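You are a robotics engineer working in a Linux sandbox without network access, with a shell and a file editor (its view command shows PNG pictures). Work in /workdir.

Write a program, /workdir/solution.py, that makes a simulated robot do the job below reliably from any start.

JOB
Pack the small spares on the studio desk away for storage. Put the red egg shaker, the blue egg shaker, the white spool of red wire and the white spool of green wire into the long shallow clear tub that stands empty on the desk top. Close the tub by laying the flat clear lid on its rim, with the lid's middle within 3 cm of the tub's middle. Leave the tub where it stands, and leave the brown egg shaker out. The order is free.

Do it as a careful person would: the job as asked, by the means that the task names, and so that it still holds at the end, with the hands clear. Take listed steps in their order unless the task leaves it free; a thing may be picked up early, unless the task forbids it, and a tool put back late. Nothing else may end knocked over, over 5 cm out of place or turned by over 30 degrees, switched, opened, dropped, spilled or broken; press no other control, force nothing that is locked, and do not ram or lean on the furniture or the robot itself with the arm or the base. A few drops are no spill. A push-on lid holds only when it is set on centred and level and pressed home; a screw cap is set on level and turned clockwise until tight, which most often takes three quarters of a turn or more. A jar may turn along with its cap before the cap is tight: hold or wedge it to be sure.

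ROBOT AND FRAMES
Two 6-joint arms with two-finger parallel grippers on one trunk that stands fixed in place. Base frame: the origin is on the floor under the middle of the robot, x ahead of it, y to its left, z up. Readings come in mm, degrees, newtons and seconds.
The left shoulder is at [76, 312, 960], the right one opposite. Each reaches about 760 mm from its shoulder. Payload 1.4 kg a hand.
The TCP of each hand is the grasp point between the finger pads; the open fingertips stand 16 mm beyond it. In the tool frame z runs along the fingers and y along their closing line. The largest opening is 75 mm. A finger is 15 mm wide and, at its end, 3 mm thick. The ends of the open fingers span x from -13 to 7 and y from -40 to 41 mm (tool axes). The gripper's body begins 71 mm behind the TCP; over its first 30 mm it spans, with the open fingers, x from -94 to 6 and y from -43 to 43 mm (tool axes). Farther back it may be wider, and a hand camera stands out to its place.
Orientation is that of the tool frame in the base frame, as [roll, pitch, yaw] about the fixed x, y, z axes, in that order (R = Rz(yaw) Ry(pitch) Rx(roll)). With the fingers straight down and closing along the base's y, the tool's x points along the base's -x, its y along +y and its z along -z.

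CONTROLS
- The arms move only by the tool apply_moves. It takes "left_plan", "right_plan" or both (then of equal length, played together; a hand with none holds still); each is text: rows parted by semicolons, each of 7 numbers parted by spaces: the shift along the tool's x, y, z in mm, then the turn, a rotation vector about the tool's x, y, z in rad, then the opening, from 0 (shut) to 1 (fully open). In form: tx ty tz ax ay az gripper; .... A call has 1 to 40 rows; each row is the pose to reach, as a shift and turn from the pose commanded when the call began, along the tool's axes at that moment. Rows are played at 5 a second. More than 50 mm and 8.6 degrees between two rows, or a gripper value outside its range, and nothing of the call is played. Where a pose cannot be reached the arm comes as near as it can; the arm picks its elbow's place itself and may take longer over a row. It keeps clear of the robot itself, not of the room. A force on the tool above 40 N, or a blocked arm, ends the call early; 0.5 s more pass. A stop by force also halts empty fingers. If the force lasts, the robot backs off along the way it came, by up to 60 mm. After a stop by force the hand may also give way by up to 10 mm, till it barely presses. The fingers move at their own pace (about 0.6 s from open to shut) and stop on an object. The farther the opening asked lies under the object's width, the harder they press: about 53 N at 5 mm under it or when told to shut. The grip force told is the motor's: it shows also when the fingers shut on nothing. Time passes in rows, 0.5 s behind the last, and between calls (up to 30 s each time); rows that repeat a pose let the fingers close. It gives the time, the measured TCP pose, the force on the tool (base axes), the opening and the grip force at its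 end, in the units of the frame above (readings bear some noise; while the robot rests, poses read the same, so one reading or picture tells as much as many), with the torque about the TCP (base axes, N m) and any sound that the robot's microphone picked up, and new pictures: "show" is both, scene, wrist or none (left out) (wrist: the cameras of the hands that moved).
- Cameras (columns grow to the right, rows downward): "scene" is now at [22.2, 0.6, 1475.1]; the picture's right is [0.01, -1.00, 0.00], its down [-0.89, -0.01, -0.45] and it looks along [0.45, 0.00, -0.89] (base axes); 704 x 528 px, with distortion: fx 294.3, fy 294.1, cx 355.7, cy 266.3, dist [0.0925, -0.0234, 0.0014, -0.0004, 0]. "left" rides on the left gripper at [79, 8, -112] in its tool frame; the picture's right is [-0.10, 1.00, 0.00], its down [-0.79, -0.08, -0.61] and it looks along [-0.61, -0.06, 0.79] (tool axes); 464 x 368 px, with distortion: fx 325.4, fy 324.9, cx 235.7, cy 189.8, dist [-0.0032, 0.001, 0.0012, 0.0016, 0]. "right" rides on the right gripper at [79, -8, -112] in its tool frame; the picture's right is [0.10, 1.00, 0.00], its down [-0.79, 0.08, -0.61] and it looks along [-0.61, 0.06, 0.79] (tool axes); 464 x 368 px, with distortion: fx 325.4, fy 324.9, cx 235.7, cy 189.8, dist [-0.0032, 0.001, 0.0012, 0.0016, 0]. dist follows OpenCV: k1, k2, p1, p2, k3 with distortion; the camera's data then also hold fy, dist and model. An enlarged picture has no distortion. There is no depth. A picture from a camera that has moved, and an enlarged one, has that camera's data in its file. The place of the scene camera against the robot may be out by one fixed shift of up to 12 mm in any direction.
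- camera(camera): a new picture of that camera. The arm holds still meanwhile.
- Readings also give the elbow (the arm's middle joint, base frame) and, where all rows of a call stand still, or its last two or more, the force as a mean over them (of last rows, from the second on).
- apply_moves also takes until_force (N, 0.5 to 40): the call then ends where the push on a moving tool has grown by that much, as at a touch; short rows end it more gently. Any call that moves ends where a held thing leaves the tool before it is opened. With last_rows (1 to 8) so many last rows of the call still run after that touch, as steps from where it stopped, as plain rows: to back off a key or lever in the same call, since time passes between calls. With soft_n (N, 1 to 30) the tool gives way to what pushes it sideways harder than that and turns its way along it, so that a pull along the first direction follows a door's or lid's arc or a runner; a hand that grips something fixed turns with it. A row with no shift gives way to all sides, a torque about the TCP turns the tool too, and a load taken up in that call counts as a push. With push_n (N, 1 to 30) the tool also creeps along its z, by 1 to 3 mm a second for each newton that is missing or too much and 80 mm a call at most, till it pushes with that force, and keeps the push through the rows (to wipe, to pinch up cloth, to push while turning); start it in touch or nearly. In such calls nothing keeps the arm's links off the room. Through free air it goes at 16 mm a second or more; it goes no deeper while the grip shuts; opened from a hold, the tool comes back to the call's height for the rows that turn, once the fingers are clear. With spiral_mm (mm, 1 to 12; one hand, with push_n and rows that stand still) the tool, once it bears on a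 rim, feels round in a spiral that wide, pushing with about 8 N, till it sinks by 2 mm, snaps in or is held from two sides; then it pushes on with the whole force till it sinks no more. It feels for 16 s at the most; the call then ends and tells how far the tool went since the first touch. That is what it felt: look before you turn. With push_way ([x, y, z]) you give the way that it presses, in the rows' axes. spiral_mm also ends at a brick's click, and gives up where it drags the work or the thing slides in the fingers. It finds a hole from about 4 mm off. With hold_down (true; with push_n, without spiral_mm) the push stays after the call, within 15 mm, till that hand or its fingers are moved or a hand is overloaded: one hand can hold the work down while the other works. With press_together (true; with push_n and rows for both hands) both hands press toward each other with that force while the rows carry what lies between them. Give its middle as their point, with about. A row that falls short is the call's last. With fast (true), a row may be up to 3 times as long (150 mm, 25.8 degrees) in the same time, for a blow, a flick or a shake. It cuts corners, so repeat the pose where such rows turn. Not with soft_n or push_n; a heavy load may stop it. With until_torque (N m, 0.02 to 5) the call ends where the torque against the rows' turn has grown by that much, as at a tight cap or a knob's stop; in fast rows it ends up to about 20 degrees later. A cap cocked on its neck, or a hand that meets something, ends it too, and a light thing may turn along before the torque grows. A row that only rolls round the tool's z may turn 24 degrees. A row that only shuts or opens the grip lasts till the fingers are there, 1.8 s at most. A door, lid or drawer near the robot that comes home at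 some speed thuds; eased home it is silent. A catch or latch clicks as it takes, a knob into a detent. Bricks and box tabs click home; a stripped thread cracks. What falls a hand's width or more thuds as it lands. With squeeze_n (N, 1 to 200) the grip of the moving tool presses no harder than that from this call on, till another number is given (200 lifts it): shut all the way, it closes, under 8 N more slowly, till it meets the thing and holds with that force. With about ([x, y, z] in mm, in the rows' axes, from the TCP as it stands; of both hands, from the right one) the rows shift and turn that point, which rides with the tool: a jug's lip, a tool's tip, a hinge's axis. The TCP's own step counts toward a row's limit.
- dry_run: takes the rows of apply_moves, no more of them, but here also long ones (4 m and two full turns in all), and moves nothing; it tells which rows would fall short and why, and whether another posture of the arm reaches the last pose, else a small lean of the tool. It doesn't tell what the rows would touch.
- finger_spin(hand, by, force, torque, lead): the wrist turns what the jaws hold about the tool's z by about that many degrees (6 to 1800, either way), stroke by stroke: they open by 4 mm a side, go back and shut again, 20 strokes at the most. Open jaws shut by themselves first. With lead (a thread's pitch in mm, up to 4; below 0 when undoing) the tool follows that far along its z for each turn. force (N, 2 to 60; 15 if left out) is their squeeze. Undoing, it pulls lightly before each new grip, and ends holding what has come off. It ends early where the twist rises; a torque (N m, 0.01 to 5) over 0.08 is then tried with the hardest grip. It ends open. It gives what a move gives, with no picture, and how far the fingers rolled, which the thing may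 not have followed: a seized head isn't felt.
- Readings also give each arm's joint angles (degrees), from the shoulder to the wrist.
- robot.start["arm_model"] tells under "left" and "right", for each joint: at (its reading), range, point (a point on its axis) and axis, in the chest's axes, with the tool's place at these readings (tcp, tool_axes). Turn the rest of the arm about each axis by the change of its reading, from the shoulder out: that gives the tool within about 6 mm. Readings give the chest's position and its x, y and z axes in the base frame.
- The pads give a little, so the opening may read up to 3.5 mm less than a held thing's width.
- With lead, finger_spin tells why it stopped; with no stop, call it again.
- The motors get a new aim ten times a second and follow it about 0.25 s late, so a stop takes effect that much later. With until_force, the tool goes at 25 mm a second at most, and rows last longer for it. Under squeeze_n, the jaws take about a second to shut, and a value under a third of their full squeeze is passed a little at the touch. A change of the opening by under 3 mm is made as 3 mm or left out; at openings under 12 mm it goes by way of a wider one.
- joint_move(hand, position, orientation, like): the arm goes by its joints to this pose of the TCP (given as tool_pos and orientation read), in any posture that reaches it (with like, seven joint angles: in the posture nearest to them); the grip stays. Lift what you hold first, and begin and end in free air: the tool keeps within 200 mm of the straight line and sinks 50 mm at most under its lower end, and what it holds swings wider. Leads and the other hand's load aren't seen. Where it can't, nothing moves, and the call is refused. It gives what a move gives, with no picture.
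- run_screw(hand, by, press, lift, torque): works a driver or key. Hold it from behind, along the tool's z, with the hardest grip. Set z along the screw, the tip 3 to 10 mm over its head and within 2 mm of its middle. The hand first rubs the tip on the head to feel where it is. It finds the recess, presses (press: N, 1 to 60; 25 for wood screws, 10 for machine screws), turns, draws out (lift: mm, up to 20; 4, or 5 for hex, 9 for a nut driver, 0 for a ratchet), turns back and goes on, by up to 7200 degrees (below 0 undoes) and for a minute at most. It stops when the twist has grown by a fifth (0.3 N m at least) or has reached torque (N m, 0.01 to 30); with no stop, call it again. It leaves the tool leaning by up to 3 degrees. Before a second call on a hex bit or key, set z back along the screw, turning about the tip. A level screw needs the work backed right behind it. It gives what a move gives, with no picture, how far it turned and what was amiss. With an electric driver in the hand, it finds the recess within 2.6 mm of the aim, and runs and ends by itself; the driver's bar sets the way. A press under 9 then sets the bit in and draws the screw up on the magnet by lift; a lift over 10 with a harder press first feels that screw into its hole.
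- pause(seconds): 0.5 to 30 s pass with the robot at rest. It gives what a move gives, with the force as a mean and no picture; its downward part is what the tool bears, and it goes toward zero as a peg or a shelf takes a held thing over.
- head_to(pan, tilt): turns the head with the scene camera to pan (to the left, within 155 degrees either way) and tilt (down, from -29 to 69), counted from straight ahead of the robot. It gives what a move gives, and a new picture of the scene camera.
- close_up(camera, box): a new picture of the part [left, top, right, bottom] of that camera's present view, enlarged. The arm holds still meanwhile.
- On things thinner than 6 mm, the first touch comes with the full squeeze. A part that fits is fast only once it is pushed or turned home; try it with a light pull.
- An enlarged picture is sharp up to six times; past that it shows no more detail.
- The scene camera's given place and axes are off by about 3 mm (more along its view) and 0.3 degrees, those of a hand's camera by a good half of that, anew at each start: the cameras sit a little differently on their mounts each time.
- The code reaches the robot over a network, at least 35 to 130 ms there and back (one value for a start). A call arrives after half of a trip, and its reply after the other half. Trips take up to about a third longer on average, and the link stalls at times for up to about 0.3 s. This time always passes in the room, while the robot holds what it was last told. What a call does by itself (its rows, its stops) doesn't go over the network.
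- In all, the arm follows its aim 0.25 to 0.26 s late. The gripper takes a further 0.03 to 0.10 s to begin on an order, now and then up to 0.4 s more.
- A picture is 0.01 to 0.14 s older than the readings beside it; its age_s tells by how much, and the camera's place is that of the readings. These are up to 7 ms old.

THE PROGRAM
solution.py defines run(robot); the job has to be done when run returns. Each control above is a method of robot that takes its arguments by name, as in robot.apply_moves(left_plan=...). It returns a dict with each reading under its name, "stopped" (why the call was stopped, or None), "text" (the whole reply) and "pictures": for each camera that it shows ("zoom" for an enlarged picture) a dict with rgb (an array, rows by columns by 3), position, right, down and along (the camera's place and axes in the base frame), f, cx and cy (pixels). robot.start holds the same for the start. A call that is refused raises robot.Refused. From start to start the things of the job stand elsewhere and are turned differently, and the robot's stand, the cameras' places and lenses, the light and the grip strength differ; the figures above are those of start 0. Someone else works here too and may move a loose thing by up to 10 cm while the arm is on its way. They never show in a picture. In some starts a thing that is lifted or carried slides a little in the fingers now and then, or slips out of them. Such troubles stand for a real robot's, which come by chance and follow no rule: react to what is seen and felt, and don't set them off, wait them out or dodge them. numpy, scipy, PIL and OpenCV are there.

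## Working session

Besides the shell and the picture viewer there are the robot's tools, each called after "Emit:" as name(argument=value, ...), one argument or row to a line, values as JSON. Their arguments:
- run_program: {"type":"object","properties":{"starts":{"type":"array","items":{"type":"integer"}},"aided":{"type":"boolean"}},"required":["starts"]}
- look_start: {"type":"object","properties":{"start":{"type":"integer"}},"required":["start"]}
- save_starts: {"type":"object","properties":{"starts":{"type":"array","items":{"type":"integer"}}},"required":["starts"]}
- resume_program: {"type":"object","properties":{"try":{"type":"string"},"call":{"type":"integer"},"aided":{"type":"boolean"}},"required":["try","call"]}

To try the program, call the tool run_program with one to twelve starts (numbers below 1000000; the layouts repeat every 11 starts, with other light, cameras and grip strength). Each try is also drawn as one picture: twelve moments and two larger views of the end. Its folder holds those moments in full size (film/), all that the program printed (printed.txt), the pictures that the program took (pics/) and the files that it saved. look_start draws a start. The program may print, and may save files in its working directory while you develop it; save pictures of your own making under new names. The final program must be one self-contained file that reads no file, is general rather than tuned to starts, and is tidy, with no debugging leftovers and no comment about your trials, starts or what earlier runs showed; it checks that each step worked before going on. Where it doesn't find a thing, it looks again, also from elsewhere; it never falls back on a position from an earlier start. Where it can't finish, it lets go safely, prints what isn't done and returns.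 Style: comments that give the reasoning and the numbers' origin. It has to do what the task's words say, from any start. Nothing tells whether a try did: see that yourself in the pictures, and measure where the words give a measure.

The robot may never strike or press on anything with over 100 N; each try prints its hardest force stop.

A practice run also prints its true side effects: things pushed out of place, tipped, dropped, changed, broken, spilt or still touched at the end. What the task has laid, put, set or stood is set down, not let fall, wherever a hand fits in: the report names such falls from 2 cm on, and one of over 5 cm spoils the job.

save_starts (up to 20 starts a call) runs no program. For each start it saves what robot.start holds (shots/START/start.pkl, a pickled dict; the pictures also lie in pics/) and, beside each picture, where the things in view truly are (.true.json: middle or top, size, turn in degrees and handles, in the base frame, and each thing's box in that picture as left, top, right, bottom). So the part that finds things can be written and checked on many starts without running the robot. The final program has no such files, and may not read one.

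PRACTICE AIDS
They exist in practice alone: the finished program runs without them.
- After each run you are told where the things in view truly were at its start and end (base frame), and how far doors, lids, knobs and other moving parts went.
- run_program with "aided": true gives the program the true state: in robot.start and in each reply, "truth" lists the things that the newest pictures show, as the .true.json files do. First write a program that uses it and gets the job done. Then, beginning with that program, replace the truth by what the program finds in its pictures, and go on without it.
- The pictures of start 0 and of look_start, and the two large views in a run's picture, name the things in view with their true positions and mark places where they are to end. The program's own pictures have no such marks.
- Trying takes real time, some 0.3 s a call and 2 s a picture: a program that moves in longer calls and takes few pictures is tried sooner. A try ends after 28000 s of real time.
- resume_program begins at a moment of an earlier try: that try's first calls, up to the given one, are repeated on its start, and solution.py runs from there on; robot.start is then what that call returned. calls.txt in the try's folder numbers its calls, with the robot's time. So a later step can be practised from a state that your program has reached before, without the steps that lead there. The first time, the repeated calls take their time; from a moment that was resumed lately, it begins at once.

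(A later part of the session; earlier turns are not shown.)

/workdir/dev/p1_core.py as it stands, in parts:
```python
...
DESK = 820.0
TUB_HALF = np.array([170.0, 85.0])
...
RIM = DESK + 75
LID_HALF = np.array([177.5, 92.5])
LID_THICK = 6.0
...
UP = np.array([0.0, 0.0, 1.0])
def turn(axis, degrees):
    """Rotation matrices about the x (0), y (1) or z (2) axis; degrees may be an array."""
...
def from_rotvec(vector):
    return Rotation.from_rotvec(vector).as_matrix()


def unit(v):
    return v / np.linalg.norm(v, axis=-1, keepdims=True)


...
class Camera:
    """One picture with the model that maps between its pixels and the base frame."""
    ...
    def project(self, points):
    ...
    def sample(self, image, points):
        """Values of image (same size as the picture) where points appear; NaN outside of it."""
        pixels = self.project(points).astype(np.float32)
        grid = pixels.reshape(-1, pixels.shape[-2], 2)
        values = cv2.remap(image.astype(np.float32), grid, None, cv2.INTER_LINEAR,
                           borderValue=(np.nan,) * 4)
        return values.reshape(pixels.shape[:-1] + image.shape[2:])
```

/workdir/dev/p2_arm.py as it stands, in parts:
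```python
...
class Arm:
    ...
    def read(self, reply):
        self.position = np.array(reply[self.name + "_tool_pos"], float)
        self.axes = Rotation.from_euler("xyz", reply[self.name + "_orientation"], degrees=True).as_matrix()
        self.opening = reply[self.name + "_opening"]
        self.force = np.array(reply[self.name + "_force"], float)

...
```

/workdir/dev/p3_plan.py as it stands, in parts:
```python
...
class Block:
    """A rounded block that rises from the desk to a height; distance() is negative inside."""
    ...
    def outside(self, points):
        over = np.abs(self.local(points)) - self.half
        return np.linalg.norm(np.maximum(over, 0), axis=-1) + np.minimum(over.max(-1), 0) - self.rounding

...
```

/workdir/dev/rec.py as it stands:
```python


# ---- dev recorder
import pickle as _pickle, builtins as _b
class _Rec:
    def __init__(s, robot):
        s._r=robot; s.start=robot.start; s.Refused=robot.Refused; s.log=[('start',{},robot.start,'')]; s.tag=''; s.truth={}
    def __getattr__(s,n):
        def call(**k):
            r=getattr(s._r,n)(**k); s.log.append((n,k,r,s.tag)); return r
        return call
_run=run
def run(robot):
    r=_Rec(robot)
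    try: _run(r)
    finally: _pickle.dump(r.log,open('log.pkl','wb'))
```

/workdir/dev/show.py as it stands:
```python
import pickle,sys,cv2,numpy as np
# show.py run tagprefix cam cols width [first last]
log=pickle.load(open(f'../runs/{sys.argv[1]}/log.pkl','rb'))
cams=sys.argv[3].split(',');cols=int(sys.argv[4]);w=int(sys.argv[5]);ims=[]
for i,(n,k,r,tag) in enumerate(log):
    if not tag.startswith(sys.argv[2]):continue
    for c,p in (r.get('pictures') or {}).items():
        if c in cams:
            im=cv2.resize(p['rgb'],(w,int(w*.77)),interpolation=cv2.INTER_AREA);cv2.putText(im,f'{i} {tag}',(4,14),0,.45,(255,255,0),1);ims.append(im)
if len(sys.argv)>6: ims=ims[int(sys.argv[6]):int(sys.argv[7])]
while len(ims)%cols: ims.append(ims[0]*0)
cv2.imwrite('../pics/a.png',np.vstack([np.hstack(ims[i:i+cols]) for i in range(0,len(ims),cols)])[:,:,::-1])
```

Emit:
resume_program(
  try="005_start5",
  call=72,
  aided=true,
)

```text
start 5: the program ran to its end; ended at 182 s after 29 calls; force stops 0; side effects: none; picture: runs/006_start5/film.png
truly, at the start (base frame, mm): wire spool middle [539.0, 328.0, 835.0], turned -129.0 degrees; clear tub top [542.0, 27.0, 823.0], turned 2.0 degrees; egg shaker middle [669.0, 342.0, 848.0], turned 110.0 degrees; egg shaker middle [490.0, -236.0, 848.0], turned -70.0 degrees; wire spool middle [602.0, -221.0, 835.0], turned 32.0 degrees; tub lid middle [560.0, -420.0, 873.0], turned -90.0 degrees; clear tub middle [542.0, 27.0, 857.0], turned 2.0 degrees; fuse box middle [560.0, -420.0, 845.0], turned -90.0 degrees; white note key middle [529.0, 511.0, 610.0], slid to -0.0 (shut 0.0, open 9.0); white note key middle [529.0, 487.0, 610.0], slid to -0.0 (shut 0.0, open 9.0); white note key middle [537.0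, 536.0, 610.0], slid to -0.0 (shut 0.0, open 9.0); white note key middle [529.0, 581.0, 610.0], slid to -0.0 (shut 0.0, open 9.0); white note key middle [537.0, 556.0, 610.0], slid to -0.0 (shut 0.0, open 9.0); white note key middle [537.0, 462.0, 610.0], slid to -0.0 (shut 0.0, open 9.0); white note key middle [537.0, 607.0, 610.0], slid to -0.0 (shut 0.0, open 9.0); white note key middle [537.0, 442.0, 610.0], slid to -0.0 (shut 0.0, open 9.0)
truly, at the end (base frame, mm): wire spool middle [517.0, 102.0, 839.0], turned -140.0 degrees; clear tub top [542.0, 27.0, 823.0], turned 2.0 degrees; egg shaker middle [574.0, 134.0, 852.0], turned 118.0 degrees; egg shaker middle [527.0, -66.0, 852.0], turned -67.0 degrees; wire spool middle [541.0, -5.0, 839.0], turned 84.0 degrees; tub lid middle [536.0, 33.0, 898.0], turned 3.0 degrees; clear tub middle [542.0, 27.0, 857.0], turned 2.0 degrees; guitar pick middle [430.0, -689.0, 821.0], turned -90.0 degrees; copper tumbler middle [490.0, -725.0, 888.0], turned -90.0 degrees
truly, parts that move: white note key slides from 0 (shut) to 9 (open) mm: -0 at the start, -0 to -0 on the way, -0 at the end; step thirteen pad button slides from 0 (shut) to 3 (open) mm: -0 at the start, -0 to -0 on the way, -0 at the end; step nine pad button slides from 0 (shut) to 3 (open) mm: -0 at the start, -0 to -0 on the way, -0 at the end; black note key slides from 0 (shut) to 9 (open) mm: -0 at the start, -0 to -0 on the way, -0 at the end; filter box mid knob turns from 0 (shut) to 270 (open) degrees: 135 at the start, 135 to 135 on the way, 135 at the end; filter box high knob turns from 0 (shut) to 270 (open) degrees: 135 at the start, 135 to 135 on the way, 135 at the end; filter box low knob turns from 0 (shut) to 270 (open) degrees: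 135 at the start, 135 to 135 on the way, 135 at the end; controller c key slides from 0 (shut) to 9 (open) mm: -0 at the start, -0 to -0 on the way, -0 at the end
18.795584519439302 19.27853764878502
None
pre [ 450.2 -310.1  900. ] open 71.4 F [-2.8  3.   2.3] [([560.0, -420.0, 873.0], -90.0, 0, [870.0, 876.0])]
None
in [ 449.1 -331.6  893.1] open 71.4 F [-8.3 12.6  2.5] [([560.0, -420.0, 873.0], -90.0, 0, [870.0, 876.0])]
None
shut [ 449.8 -333.7  901.9] open 5.3 F [-0.9  1.9  0. ] [([562.0, -423.0, 880.0], -89.0, 7, [866.0, 894.0])]
None
up [ 447.2 -328.8  921.3] open 4.9 F [ 3.4 -5.6 -3.4] [([557.0, -419.0, 888.0], -90.0, 9, [861.0, 915.0])]
spare [24.  24.8 26.2 27.8 29.6 31.5 33.8 28.7 24. ]
None
over [436.6 -88.4 948.2] open 4.9 F [-2.5  1.9  0.9] [([534.0, 28.0, 930.0], 1.0, 5, [913.0, 947.0])]
low [441.2 -85.9 932.3] open 4.9 F [-2.7  3.7  1.5] [([536.0, 33.0, 914.0], 2.0, 5, [898.0, 931.0])]
down [441.9 -86.3 918.6] open 4.9 F [-2.6  4.2  3.1] [([537.0, 34.0, 905.0], 3.0, 4, [895.0, 916.0])]
open [441.5 -87.3 917.2] open 50.2 F [ 0.4 -0.3  0. ] [([536.0, 33.0, 898.0], 3.0, 0, [895.0, 901.0])]
out [410.8 -87.  914.1] open 50.2 F [ 2.1 -3.2 -1.9] [([536.0, 33.0, 898.0], 3.0, 0, [895.0, 901.0])]
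parked [ 157.2  563.6 1027.6] open 74.1 F [1.6 2.2 2. ] [([536.0, 33.0, 898.0], 3.0, 0, [895.0, 901.0])]
```

```bash
cd /workdir/dev; python3 -c "
import pickle
log=pickle.load(open('../runs/006_start5/log.pkl','rb'))
for i,(n,k,r,t) in enumerate(log):
    if n=='apply_moves': print(i,r['t'],len(k['left_plan'].split(';')),k['left_plan'].split(';')[-1],r['left_tool_pos'],r['left_orientation'],r['left_grasp_force'],r['left_wrist_torque'],[l for l in r['text'].split('\n') if not l.startswith(('left_','right_','chest','head','t:'))])
print(log[13][2]['left_joint angles'] if 'left_joint angles' in log[13][2] else log[12][2]['left_joint angles'])
"; python3 show.py 006_start5 lid zoom 3 560; cp ../pics/a.png ../pics/b.png; python3 show.py 006_start5 lid left 5 300
```

```text
3 140.1 38  357.8797 -378.6344 -162.6950 -0.8830 1.5279 -2.4083 0.9333 [379.7, 59.0, 1039.0] [120.2, 0.5, 45.3] 0.0 [-0.05, 0.02, 0.07] ["left joints allow a turn about the tool's z of: [20.0, -210.0]"]
4 144.0 17  -210.0107 106.8714 295.1068 -0.2978 -0.7361 0.2826 0.9333 [451.3, -305.4, 991.6] [101.9, 0.0, 0.8] 0.1 [0.0, 0.02, 0.03] ["left joints allow a turn about the tool's z of: [10.0, -80.0]"]
5 146.2 8  -1.3000 -94.1564 21.6493 0.0017 -0.0137 0.0029 0.9333 [450.2, -310.1, 900.0] [101.8, 0.0, -0.3] 0.1 [0.07, 0.08, 0.07] ["left joints allow a turn about the tool's z of: [10.0, -100.0]"]
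7 147.6 4  0.1059 -0.2981 22.4622 0.0035 0.0051 -0.0011 0.9333 [449.1, -331.6, 893.1] [101.6, -0.5, -0.6] 0.1 [-0.13, -0.07, -0.02] ["left joints allow a turn about the tool's z of: [10.0, -70.0]"]
9 150.3 8  0.0088 9.9835 -1.1533 0.0000 0.0000 0.0000 0.1333 [448.6, -331.6, 890.5] [102.7, 0.3, -0.6] 0.1 [-0.03, -0.04, -0.04] ["left joints allow a turn about the tool's z of: [10.0, -70.0]"]
10 151.7 3  0.0000 0.0000 0.0000 0.0000 0.0000 0.0000 0.0000 [449.8, -333.7, 901.9] [100.5, -1.8, -0.8] 54.5 [-0.16, 0.04, 0.02] ["left joints allow a turn about the tool's z of: [10.0, -70.0]"]
12 153.5 6  -0.0274 51.0014 -14.3497 -0.1222 -0.0000 0.0000 0.0000 [447.2, -328.8, 921.3] [97.9, 1.8, -0.2] 53.5 [0.06, 0.0, 0.03] ["left joints allow a turn about the tool's z of: [20.0, -80.0]"]
14 161.2 35  -10.3759 -22.4640 -242.1554 0.0000 1.5996 -0.1399 0.0000 [436.6, -88.4, 948.2] [95.1, 0.1, 90.6] 54.4 [-0.08, 0.05, -0.02] ["left joints allow a turn about the tool's z of: [30.0, -200.0]"]
16 162.4 3  1.6165 -14.8114 6.5058 -0.0018 0.0245 -0.0004 0.0000 [441.2, -85.9, 932.3] [95.0, 0.0, 92.0] 53.9 [-0.05, 0.06, 0.0] ["left joints allow a turn about the tool's z of: [30.0, -200.0]"]
18 164.2 6  -0.1178 -16.9380 1.4460 -0.0000 0.0000 -0.0000 0.0000 [441.9, -86.3, 918.6] [95.0, -1.2, 92.1] 54.0 [0.16, -0.02, -0.02] ["left joints allow a turn about the tool's z of: [30.0, -200.0]"]
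20 165.2 1 0.0000 0.0000 0.0000 0.0000 0.0000 0.0000 0.2667 [442.3, -86.5, 917.3] [95.0, -1.3, 92.4] 0.3 [0.13, 0.09, -0.06] ["left joints allow a turn about the tool's z of: [30.0, -200.0]"]
21 167.4 3  0.0000 0.0000 0.0000 0.0000 0.0000 0.0000 0.4667 [441.3, -87.5, 917.2] [95.0, -1.5, 92.2] 0.1 [0.01, 0.01, -0.01] ["left joints allow a turn about the tool's z of: [30.0, -200.0]"]
22 168.8 3  0.0000 0.0000 0.0000 0.0000 0.0000 0.0000 0.6667 [441.5, -87.3, 917.2] [95.0, -1.5, 92.2] 0.1 [0.0, -0.01, 0.01] ["left joints allow a turn about the tool's z of: [30.0, -200.0]"]
24 170.6 6  -0.3421 1.3586 -35.3925 0.0000 0.0000 0.0000 0.6667 [410.8, -87.0, 914.1] [94.8, -1.2, 92.7] 0.0 [0.0, 0.04, -0.05] ["left joints allow a turn about the tool's z of: [40.0, -190.0]"]
26 172.2 5  2.0876 83.8932 -2.9271 0.0000 0.0000 0.0000 0.6667 [413.6, -84.0, 994.9] [94.9, -1.6, 92.8] 0.0 [-0.13, -0.02, -0.02] ["left joints allow a turn about the tool's z of: [40.0, -190.0]"]
27 180.8 40  660.7442 0.8862 -216.8795 -0.0553 1.6342 -1.9262 0.9954 [164.3, 566.1, 1026.9] [178.4, 26.3, -112.5] 0.1 [0.1, 0.05, -0.03] ["left joints allow a turn about the tool's z of: [120.0, -120.0]"]
28 181.9 3  5.5576 5.7334 -3.6882 0.0020 0.0130 -0.0487 1.0000 [157.2, 563.6, 1027.6] [179.8, 25.8, -109.7] 0.0 [0.01, 0.03, -0.04] ["left joints allow a turn about the tool's z of: [120.0, -120.0]"]
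[53.4, 70.7, 0.0, 53.8, -24.6, 53.3, -94.1]
```

View /workdir/pics/b.png

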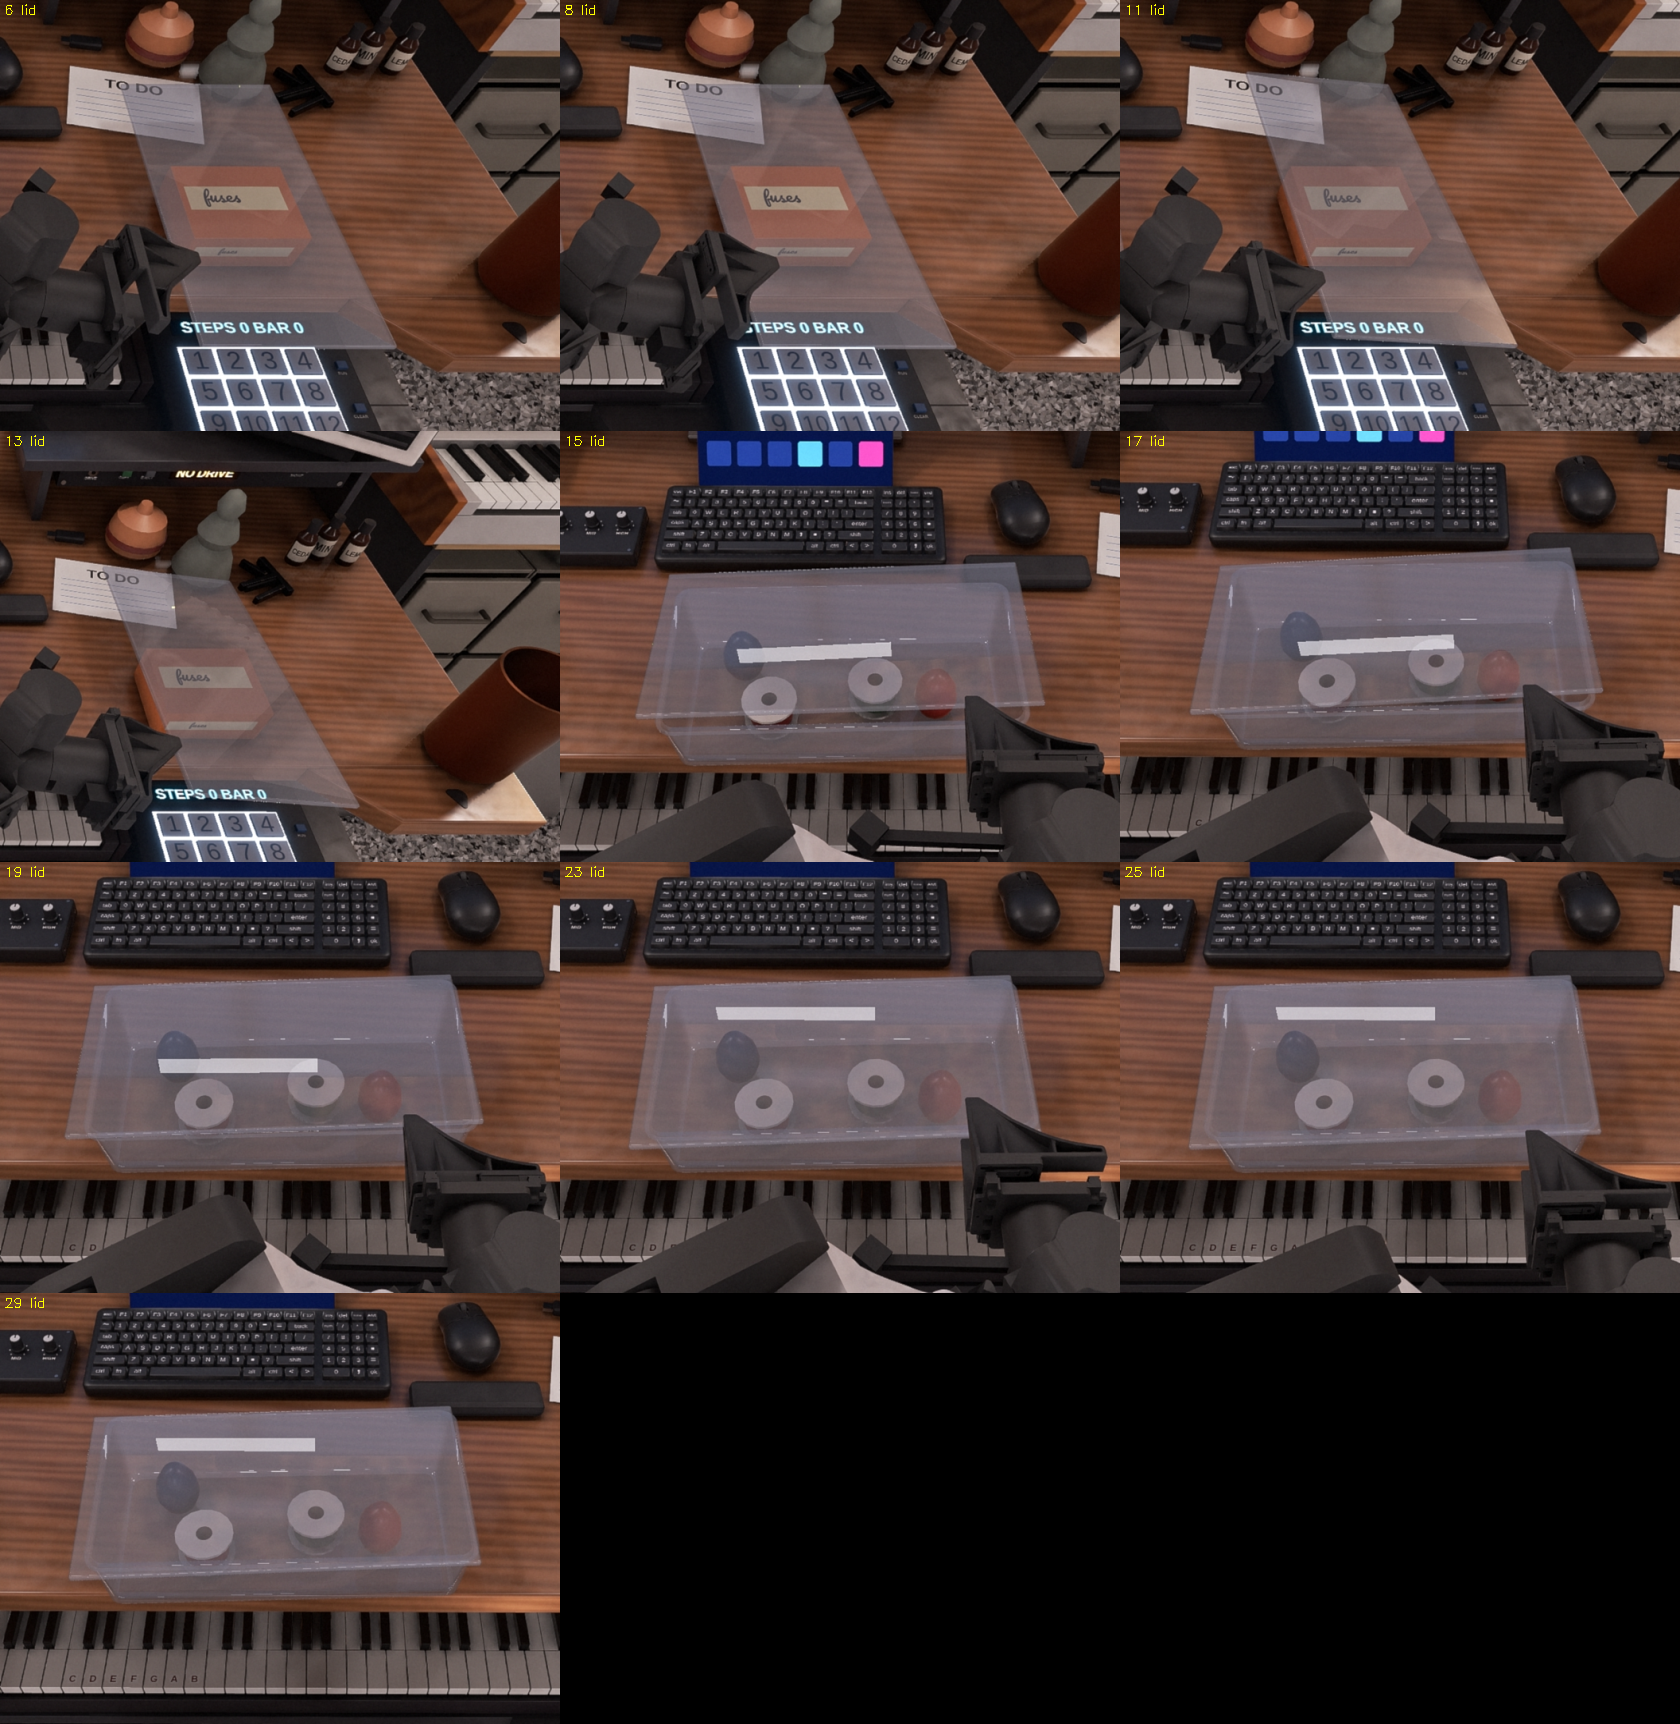

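View /workdir/pics/a.png

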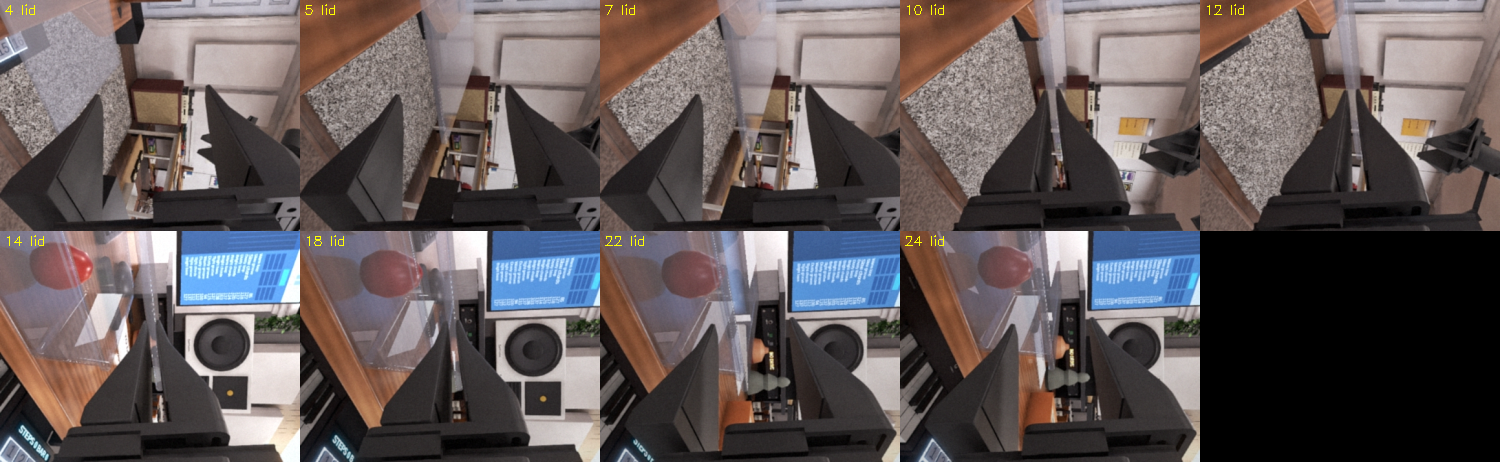

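```bash
cd /workdir/dev
python3 - <<'E'
exec(open('p1_core.py').read())
import pickle,json
np.set_printoptions(precision=0,suppress=True,linewidth=200)
for i in range(20):
    s=pickle.load(open(f'../shots/{i}/start.pkl','rb'));c=Camera(s['pictures']['scene'])
    T=[t for t in json.load(open(f'../shots/{i}/pics/000_scene.true.json'))['things'] if 'box' in t and 'size' in t]
    hsv=cv2.cvtColor(c.rgb,cv2.COLOR_RGB2HSV_FULL);o=[]
    def at(u,v): return np.median(c.rgb[int(v)-1:int(v)+2,int(u)-1:int(u)+2].reshape(-1,3),0)
    for t in T:
        b=t['box']
        if t['name']=='egg shaker': o.append(('egg',at((b[0]+b[2])/2,(b[1]+b[3])/2+2)))
        if t['name']=='clear tub':
            p=np.array(t['centre']);o.append(('tub',at(*c.project(p+[60,-60,38])),'wood',at(*c.project(p*[1,1,0]+[110,-330,820]*np.array([0,0,1])+[60,215,0]))))
    print(i,*[' '.join(map(str,a)) for a in o])
E
python3 show.py 005_start5 survey zoom 2 704
```

```text
0 egg [ 60.  75. 114.] egg [226.  81.  73.] tub [153. 130. 132.] wood [147. 107.  90.]
1 egg [ 60.  80. 126.] egg [212.  72.  64.] tub [144. 127. 128.] wood [145.  96.  80.]
2 egg [ 55.  75. 119.] egg [128.  41.  39.] tub [127. 113. 115.] wood [125.  86.  73.]
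3 egg [ 55.  71. 114.] egg [137.  43.  39.] tub [68. 63. 68.] wood [139.  94.  85.]
4 egg [179.  57.  52.] tub [90. 74. 70.] wood [116.  83.  70.]
5 egg [46. 59. 92.] egg [117.  34.  31.] tub [94. 69. 69.] wood [109.  73.  64.]
6 egg [53. 47. 47.] egg [168.  56.  49.] tub [155. 134. 131.] wood [141.  93.  78.]
7 egg [ 59.  75. 107.] egg [138.  42.  35.] tub [128. 102.  96.] wood [137.  89.  75.]
8 egg [ 69.  98. 159.] egg [128.  40.  36.] tub [75. 69. 71.] wood [157. 115. 102.]
9 egg [ 52.  65. 102.] egg [209.  68.  61.] tub [99. 86. 87.] wood [60. 36. 24.]
10 egg [ 64.  78. 117.] egg [207.  69.  63.] tub [116.  91.  90.] wood [128.  88.  80.]
11 egg [ 57.  73. 109.] egg [131.  38.  33.] tub [94. 71. 67.] wood [117.  75.  64.]
12 egg [ 67.  93. 152.] egg [128.  40.  35.] tub [114. 102. 104.] wood [110.  72.  55.]
13 egg [ 52.  65. 100.] egg [215.  70.  62.] tub [157. 136. 137.] wood [153. 100.  80.]
14 egg [ 59.  75. 114.] egg [213.  74.  64.] tub [157. 143. 145.] wood [148.  94.  73.]
15 egg [213.  69.  60.] tub [106.  88.  84.] wood [130.  80.  62.]
16 egg [42. 56. 84.] egg [123.  36.  30.] tub [127. 109. 105.] wood [113.  75.  59.]
17 egg [48. 44. 44.] egg [169.  59.  53.] tub [155. 139. 138.] wood [137.  92.  74.]
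18 egg [41. 56. 85.] egg [163.  51.  46.] tub [89. 70. 64.] wood [118.  80.  64.]
19 egg [ 62.  77. 118.] egg [145.  46.  38.] tub [131. 109. 106.] wood [151. 100.  80.]
```

View /workdir/pics/a.png

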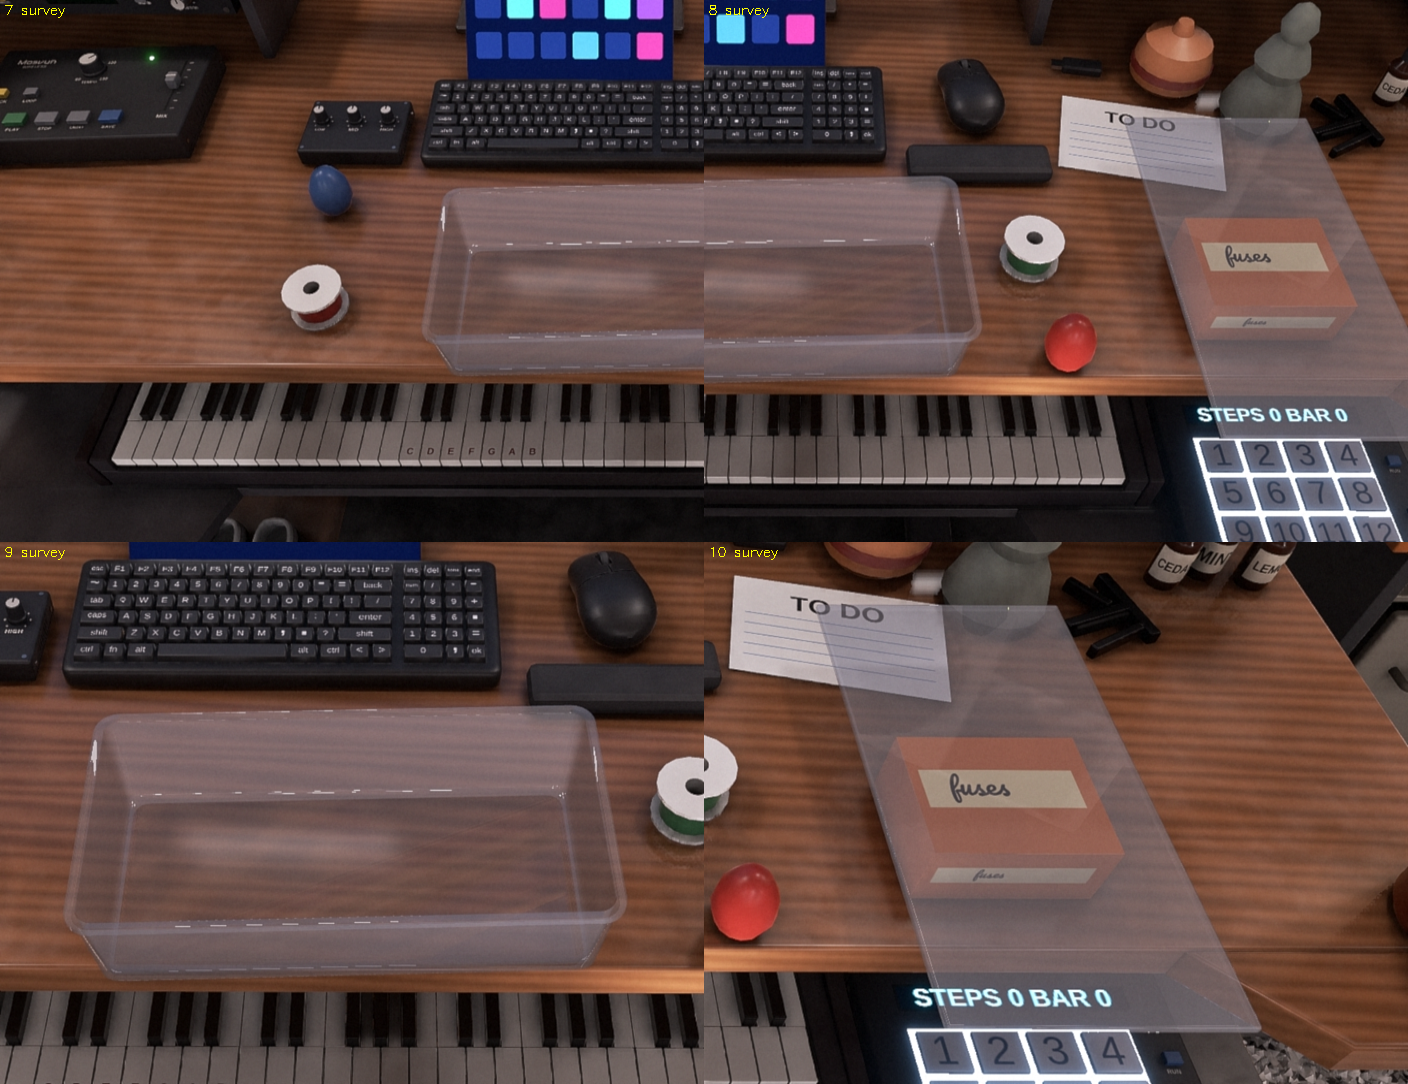

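```bash
cd /workdir/dev; cat > p4_see.py <<'E'


# ---------------------------------------------------------------- finding things in pictures

def smooth(camera):
    return cv2.GaussianBlur(camera.rgb.astype(np.float32), (0, 0), 0.9)


def hazy(camera):
    red, _, blue = np.moveaxis(smooth(camera), -1, 0)
    return np.dstack([blue, blue - 0.6 * red])


def white(camera):
    return smooth(camera).min(-1, keepdims=True)


def dark(camera):
    return -smooth(camera).max(-1, keepdims=True)


def straight_edge(a, b, count, inward):
    return [(*p, *inward, 0) for p in np.linspace(a, b, count)]


class Outline:
    """Edge points of a known shape, each with the level direction in which a picture's feature rises."""

    def __init__(self, edges, feature, contrast):
        edges = np.array(edges, float)
        self.points, self.inward = edges[:, :3], edges[:, 3:]
        self.feature, self.contrast = feature, contrast

    def sweep(self, camera, centre, axes, span, yaws=(0,), cell=2.0, keep_off=()):
        """The best (share of edge seen, centre, axes) over shifts within span and turns in the shape's plane."""
        image, gap = self.feature(camera), 1.5 * cell
        half = np.ceil(np.broadcast_to(span, 2) / cell).astype(int)
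        pad = int(np.linalg.norm(self.points[:, :2], axis=1).max() / cell) + 3
        x, y = np.meshgrid(*[np.arange(-h - pad, h + pad + 1) * cell for h in half], indexing="ij")
        flat = centre + np.dstack([x, y]) @ axes[:, :2].T
        planes = {z: np.moveaxis(camera.sample(image, flat + z * axes[:, 2]), -1, 0).copy()
                  for z in set(self.points[:, 2])}
        centres = flat[pad:-pad, pad:-pad]
        allowed = np.ones(centres.shape[:2], bool)
        for block in keep_off:
            allowed &= block.outside(centres) > 0

        def shifted(point):
            i, j = np.round(point[:2] / cell).astype(int) + pad
            return planes[point[2]][:, i:i + centres.shape[0], j:j + centres.shape[1]]

        best = (-1.0, centre, axes)
        for yaw in yaws:
            spin = turn(2, yaw)
            total = sum(np.fmin(np.fmax((shifted(p + gap * n) - shifted(p - gap * n)).min(0), 0), self.contrast)
                        for p, n in zip(self.points @ spin.T, self.inward @ spin.T)) * allowed
            peak = np.unravel_index(np.argmax(cv2.GaussianBlur(total, (0, 0), 0.8)), total.shape)
            share = total[peak] / self.contrast / len(self.points)
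            if share > best[0]:
                best = (share, centres[peak], axes @ spin)
        return best

    def refine(self, camera, centre, axes, play, windows=(7, 4, 2.5)):
        """Fits the pose to the nearest edges: (share of edge seen, centre, axes)."""
        image, first = self.feature(camera), (centre, axes)
        play, change = np.array(play, float), np.zeros(6)

        def posed(change):
            return first[0] + first[1] @ (change[:3] * play[:3]), first[1] @ from_rotvec(np.radians(change[3:] * play[3:]))

        for window in windows:
            centre, axes = posed(change)
            points, inward = centre + self.points @ axes.T, self.inward @ axes.T
            along = np.cross(inward, axes[:, 2])
            offsets = np.arange(-window - 1, window + 1.1, 0.25)
            strip = points[:, None] + offsets[:, None] * inward[:, None]
            profile = np.mean([camera.sample(image, strip + s * along[:, None]) for s in (-1.5, 0, 1.5)], axis=0)
            rise = np.nan_to_num((profile[:, 8:] - profile[:, :-8]).min(-1))
            seen = rise.max(1) > 0.3 * self.contrast
            if seen.sum() < 8:
                return 0.0, centre, axes
            edge = points + offsets[4:-4][rise.argmax(1), None] * inward
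            normal = unit(np.cross(edge - camera.position, along))[seen]

            def misses(change):
                centre, axes = posed(change)
                return np.r_[((centre + self.points[seen] @ axes.T - camera.position) * normal).sum(1), 0.5 * change]

            fit = least_squares(misses, change, loss="cauchy", f_scale=window / 5)
            change = fit.x
        return (np.abs(fit.fun[:-6]) < 1.0).sum() / len(seen), *posed(change)


def tub_outline(count):
    """Origin on the rim's middle, x along the tub, y toward the robot."""
    (a, b), low = TUB_HALF, DESK - RIM
    return Outline(straight_edge((25 - a, -b, 0), (a - 25, -b, 0), 2 * count, (0, 1))
                   + straight_edge((a, 20 - b, 0), (a, b - 20, 0), count, (-1, 0))
                   + straight_edge((-a, 20 - b, 0), (-a, b - 20, 0), count, (1, 0))
                   + straight_edge((35 - a, b - 9, low), (a - 35, b - 9, low), count, (0, -1)), hazy, 14)


def lid_outline(count, eye=(0, 0)):
    """Origin in the lid's middle, x along it; a side that faces the eye ends at its lower edge."""
    edges = []
    for axis, sign in ((0, 1), (0, -1), (1, 1), (1, -1)):
        out, along = sign * np.eye(3)[axis], np.eye(3)[1 - axis] * (LID_HALF[1 - axis] - 6)
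        faces_eye = sign * eye[axis] > LID_HALF[axis]
        middle = out * LID_HALF[axis] + UP * LID_THICK * (-0.5 if faces_eye else 0.5)
        edges += straight_edge(middle - along, middle + along, count * (1 + axis), -out[:2])
    return Outline(edges, hazy, 14)


def circle_edge(radius, count, inward):
    return [(radius * np.cos(a), radius * np.sin(a), 0, -inward * np.cos(a), -inward * np.sin(a), 0)
            for a in np.arange(count) * 2 * np.pi / count]


FLANGE = Outline(circle_edge(27.6, 32, 1) + circle_edge(7.0, 10, -1), white, 30)
FINGERTIP = Outline(straight_edge((-10, 16, 0), (4, 16, 0), 8, (0, -1))
                    + straight_edge((7, 13, 0), (7, 0, 0), 6, (-1, 0))
                    + straight_edge((-15, 14, 0), (-25, 4, 0), 6, (0.7, -0.7)), dark, 25)


def egg_tint(rgb, colour):
    red, green, blue = np.moveaxis(rgb, -1, 0)
    if colour == "red":
        return (red - 2 * green + np.minimum(blue, green + 12)) / (red + 10) - 0.20
    return (blue - red) / (blue + 10) - 0.05


def find_eggs(camera, colour):
    """Egg-shaped patches of the colour: (middle by apparent size, its pixel, long axis on the picture plane)."""
    tint = egg_tint(smooth(camera), colour)
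    found = []
    for level in (0.24, 0.16, 0.10, 0.32):
        mask = cv2.morphologyEx((tint > level).astype(np.uint8), cv2.MORPH_OPEN, np.ones((3, 3), np.uint8))
        for contour in cv2.findContours(mask, cv2.RETR_EXTERNAL, cv2.CHAIN_APPROX_NONE)[0]:
            pixels = contour[:, 0].astype(float)
            if len(pixels) < 40 or pixels.min() < 1 or (pixels.max(0) > np.array(mask.shape[::-1]) - 2).any():
                continue
            rays = camera.rays(pixels)
            sight = unit(rays.mean(0))
            across = unit(np.cross(sight, camera.axes[:, 1]))
            plane = np.array([across, np.cross(sight, across)])
            flat = (1000 * (rays @ plane.T) / (rays @ sight)[:, None]).astype(np.float32)
            middle, (short, long), angle = cv2.fitEllipse(cv2.convexHull(flat)) if len(cv2.convexHull(flat)) > 5 else ((0, 0), (1, 9), 0)
            fill = cv2.contourArea(flat) / (np.pi / 4 * short * long)
            if long < 1.45 * short and 0.9 < fill < 1.06:
                half_angle = np.arctan(short / 2000) + 0.5 / camera.f
                ray = unit(sight + np.array(middle) @ plane / 1000)
                found.append((camera.position + ray * 22 / np.sin(half_angle), level, fill, long / short))
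    return found
E
cat > t_see.py <<'E'
exec(''.join(open(f).read() for f in('p1_core.py','p2_arm.py','p3_plan.py','p4_see.py')))
import pickle,time,json
np.set_printoptions(precision=1,suppress=True,linewidth=200)
def yaw(a): return round(np.degrees(np.arctan2(a[1,0],a[0,0])),1)
def tilt(a): return np.degrees(a[:2,2])
log=pickle.load(open('../runs/005_start5/log.pkl','rb'))
Z=lambda i,c='zoom':Camera(log[i][2]['pictures'][c])
if __name__=='__main__':
  for i in range(0,20):
    c=Camera(pickle.load(open(f'../shots/{i}/start.pkl','rb'))['pictures']['scene'])
    D={t['name']:t for t in json.load(open(f'../shots/{i}/pics/000_scene.true.json'))['things'] if 'centre' in t}
    t0=time.time()
    s,p,a=tub_outline(6).sweep(c,np.array([560,0,RIM]),np.eye(3),(150,400),range(60,121,2),cell=3)
    s2,p2,a2=lid_outline(5).sweep(c,np.array([560,0,873.]),np.eye(3),(180,600),range(-90,90,3),cell=3,keep_off=[Block(p,yaw(a),TUB_HALF,0,60)])
    print(i,round(s,2),(p-D['clear tub']['centre'])[:2],yaw(a)-90,D['clear tub']['yaw'],'|',round(s2,2),(p2-D['tub lid']['centre'])[:2],yaw(a2),'%.1fs'%(time.time()-t0))
  c=Z(9);s,p,a=tub_outline(6).sweep(c,np.array([560,0,RIM]),np.eye(3),(100,100),range(60,121,2),cell=3);print(s,p,yaw(a))
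  s,p,a=tub_outline(16).refine(c,p,a,(10,10,8,0,0,3));print(s,p,yaw(a))
  c=Z(10);s,p,a=lid_outline(5).sweep(c,np.array([560,-400,873]),np.eye(3),(100,100),range(-30,30,3),cell=3);print(s,p,yaw(a))
  for play in ((10,10,8,0,0,3),(10,10,10,5,5,3)):
    s,q,b=lid_outline(14,(c.position-p)@a).refine(c,p,a,play);print(s,q,yaw(b),tilt(b))
  for i,y in((7,280),(8,-200)):
    c=Z(i);s,p,a=FLANGE.sweep(c,np.array([570,y,850.]),np.eye(3),(180,280),cell=1.5);print('spool',s,p,*FLANGE.refine(c,p,a,(5,5,0,0,0,0),(4,2.5))[:2])
    print([(col,*e) for col in('red','blue') for e in find_eggs(c,col)][:2])
  for i,cam,e in((26,'left',(539,328)),(28,'left',(539,328)),(29,'left',(539,328)),(31,'left',(539,328)),(43,'right',(602,-221)),(44,'right',(602,-221))):
    c=Z(i,cam);s,p,a=FLANGE.sweep(c,np.r_[e,850.],np.eye(3),50,cell=1.5);r=FLANGE.refine(c,p,a,(5,5,10,5,5,0),(5,3,2));print(i,round(s,2),p,round(r[0],2),r[1],tilt(r[2]))
  for i,cam,col in((11,'right','red'),(13,'right','red'),(14,'right','red'),(16,'right','red'),(58,'left','blue'),(59,'left','blue')):
    print(i,[(e[0],e[1],round(e[2],2),round(e[3],2)) for e in find_eggs(Z(i,cam),col)])
E
python3 t_see.py
```

```text
0 0.85 [ 6. 19.] 0.0 0.0 | 0.6 [89.  1.] 78.0 0.4s
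1 0.95 [-2. -4.] 2.0 2.0 | 0.54 [-132.  340.] -90.0 0.3s
2 0.81 [ 3. -8.] 2.0 0.0 | 0.54 [-118.    1.] -3.0 0.3s
3 0.77 [2. 3.] -4.0 -2.0 | 0.61 [-129.  486.] -90.0 0.3s
4 0.77 [13. -8.] 0.0 0.0 | 0.58 [6. 1.] 3.0 0.3s
5 0.67 [-3.  0.] 0.0 2.0 | 0.54 [-33. -87.] 48.0 0.3s
6 0.88 [-3. -2.] 0.0 0.0 | 0.55 [218. 490.] 0.0 0.3s
7 0.74 [0. 0.] 0.0 0.0 | 0.55 [ 29. -96.] 63.0 0.3s
8 0.83 [-6.  2.] 2.0 -178.0 | 0.6 [  5. -96.] 51.0 0.3s
9 0.79 [3. 2.] 8.0 7.0 | 0.64 [-3.  3.] 0.0 0.3s
10 0.8 [7. 4.] 0.0 0.0 | 0.57 [  53. -119.] 60.0 0.3s
11 0.71 [0. 1.] 0.0 0.0 | 0.53 [-115.   13.] 0.0 0.3s
12 0.81 [ 1. -1.] 2.0 2.0 | 0.55 [-6.  7.] 0.0 0.3s
13 0.94 [-6. -5.] 0.0 0.0 | 0.56 [-10.  -2.] 0.0 0.3s
14 0.95 [8. 3.] -2.0 -2.0 | 0.77 [-123.  447.] -90.0 0.3s
15 0.81 [1. 7.] 0.0 0.0 | 0.55 [-132.  460.] -90.0 0.3s
16 0.89 [0. 0.] 2.0 2.0 | 0.54 [-6.  3.] 0.0 0.3s
17 1.0 [-3. -2.] 0.0 0.0 | 0.56 [218. 487.] 0.0 0.3s
18 0.7 [ 9. -3.] 0.0 0.0 | 0.53 [83. -6.] 75.0 0.3s
19 0.81 [ 0. -1.] 2.0 -178.0 | 0.58 [56. -6.] 69.0 0.3s
0.8699632 [539.  33. 895.] 92.0
0.9875 [528.9  31.6 905.3] 91.4
0.89805 [ 548. -409.  873.] 0.0
0.7857142857142857 [ 560.  -420.4  859.6] -0.1 [0. 0.]
0.8571428571428571 [ 559.6 -419.6  860.9] 0.1 [-0.3 -0.3]
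spool 1.0 [534.  332.5 850. ] 0.8333333333333334 [534.3 332.6 850. ]
[('blue', array([751.4, 394.3, 759.2]), 0.24, 0.9652563782766229, 1.2794146122943009), ('blue', array([737.2, 386.4, 773.4]), 0.16, 0.9681680502872427, 1.3002990319344623)]
spool 1.0 [ 592.5 -215.   850. ] 0.8095238095238095 [ 593.4 -214.4  850. ]
[('red', array([ 503.1, -240. ,  812.5]), 0.24, 0.9715731518778549, 1.2371023901411138), ('red', array([ 487.1, -231.8,  836.1]), 0.16, 0.9717546571221638, 1.219023469558832)]
26 1.0 [534.5 329.5 850. ] 0.95 [531.9 329.6 854.9] [-0.5 -3. ]
28 0.98 [536. 328. 850.] 0.98 [533.  327.3 854. ] [-1.2 -2.4]
29 0.98 [537.5 326.5 850. ] 1.0 [533.9 326.1 853.4] [-1.5 -2.2]
31 0.8 [537.5 326.5 850. ] 0.86 [534.2 326.7 853.5] [-1.8 -2.3]
43 0.98 [ 605.  -219.5  850. ] 1.0 [ 603.1 -218.9  851.9] [-3.2  0.5]
44 0.79 [ 603.5 -216.5  850. ] 0.9 [ 600.3 -217.9  851.3] [-3.4  0.7]
11 [(array([ 499.4, -232.4,  832.9]), 0.24, 0.98, 1.15), (array([ 496.2, -233. ,  837.1]), 0.16, 0.97, 1.19), (array([ 503.9, -231.4,  825.3]), 0.32, 0.98, 1.14)]
13 [(array([ 499.2, -231.5,  836.2]), 0.24, 0.98, 1.22), (array([ 496.6, -231.8,  837.9]), 0.16, 0.97, 1.3), (array([ 491.9, -232.4,  841.6]), 0.1, 0.93, 1.35), (array([ 502.6, -230.8,  832.1]), 0.32, 0.98, 1.19)]
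14 [(array([ 499.2, -230.6,  837.7]), 0.24, 0.96, 1.4), (array([ 501.7, -230.1,  837.3]), 0.32, 0.95, 1.31)]
16 [(array([ 495.1, -230.5,  841. ]), 0.24, 0.95, 1.35), (array([ 487. , -232.3,  846.4]), 0.16, 0.91, 1.31), (array([ 481.8, -233.5,  850.4]), 0.1, 0.9, 1.25), (array([ 497.1, -230.4,  841.4]), 0.32, 0.95, 1.25)]
58 []
59 [(array([680.7, 337.4, 842.9]), 0.24, 0.96, 1.39), (array([677.3, 337.6, 843.9]), 0.16, 0.96, 1.38), (array([676.9, 337.5, 843.9]), 0.1, 0.97, 1.39), (array([684.4, 337.4, 842.3]), 0.32, 0.96, 1.36)]
```

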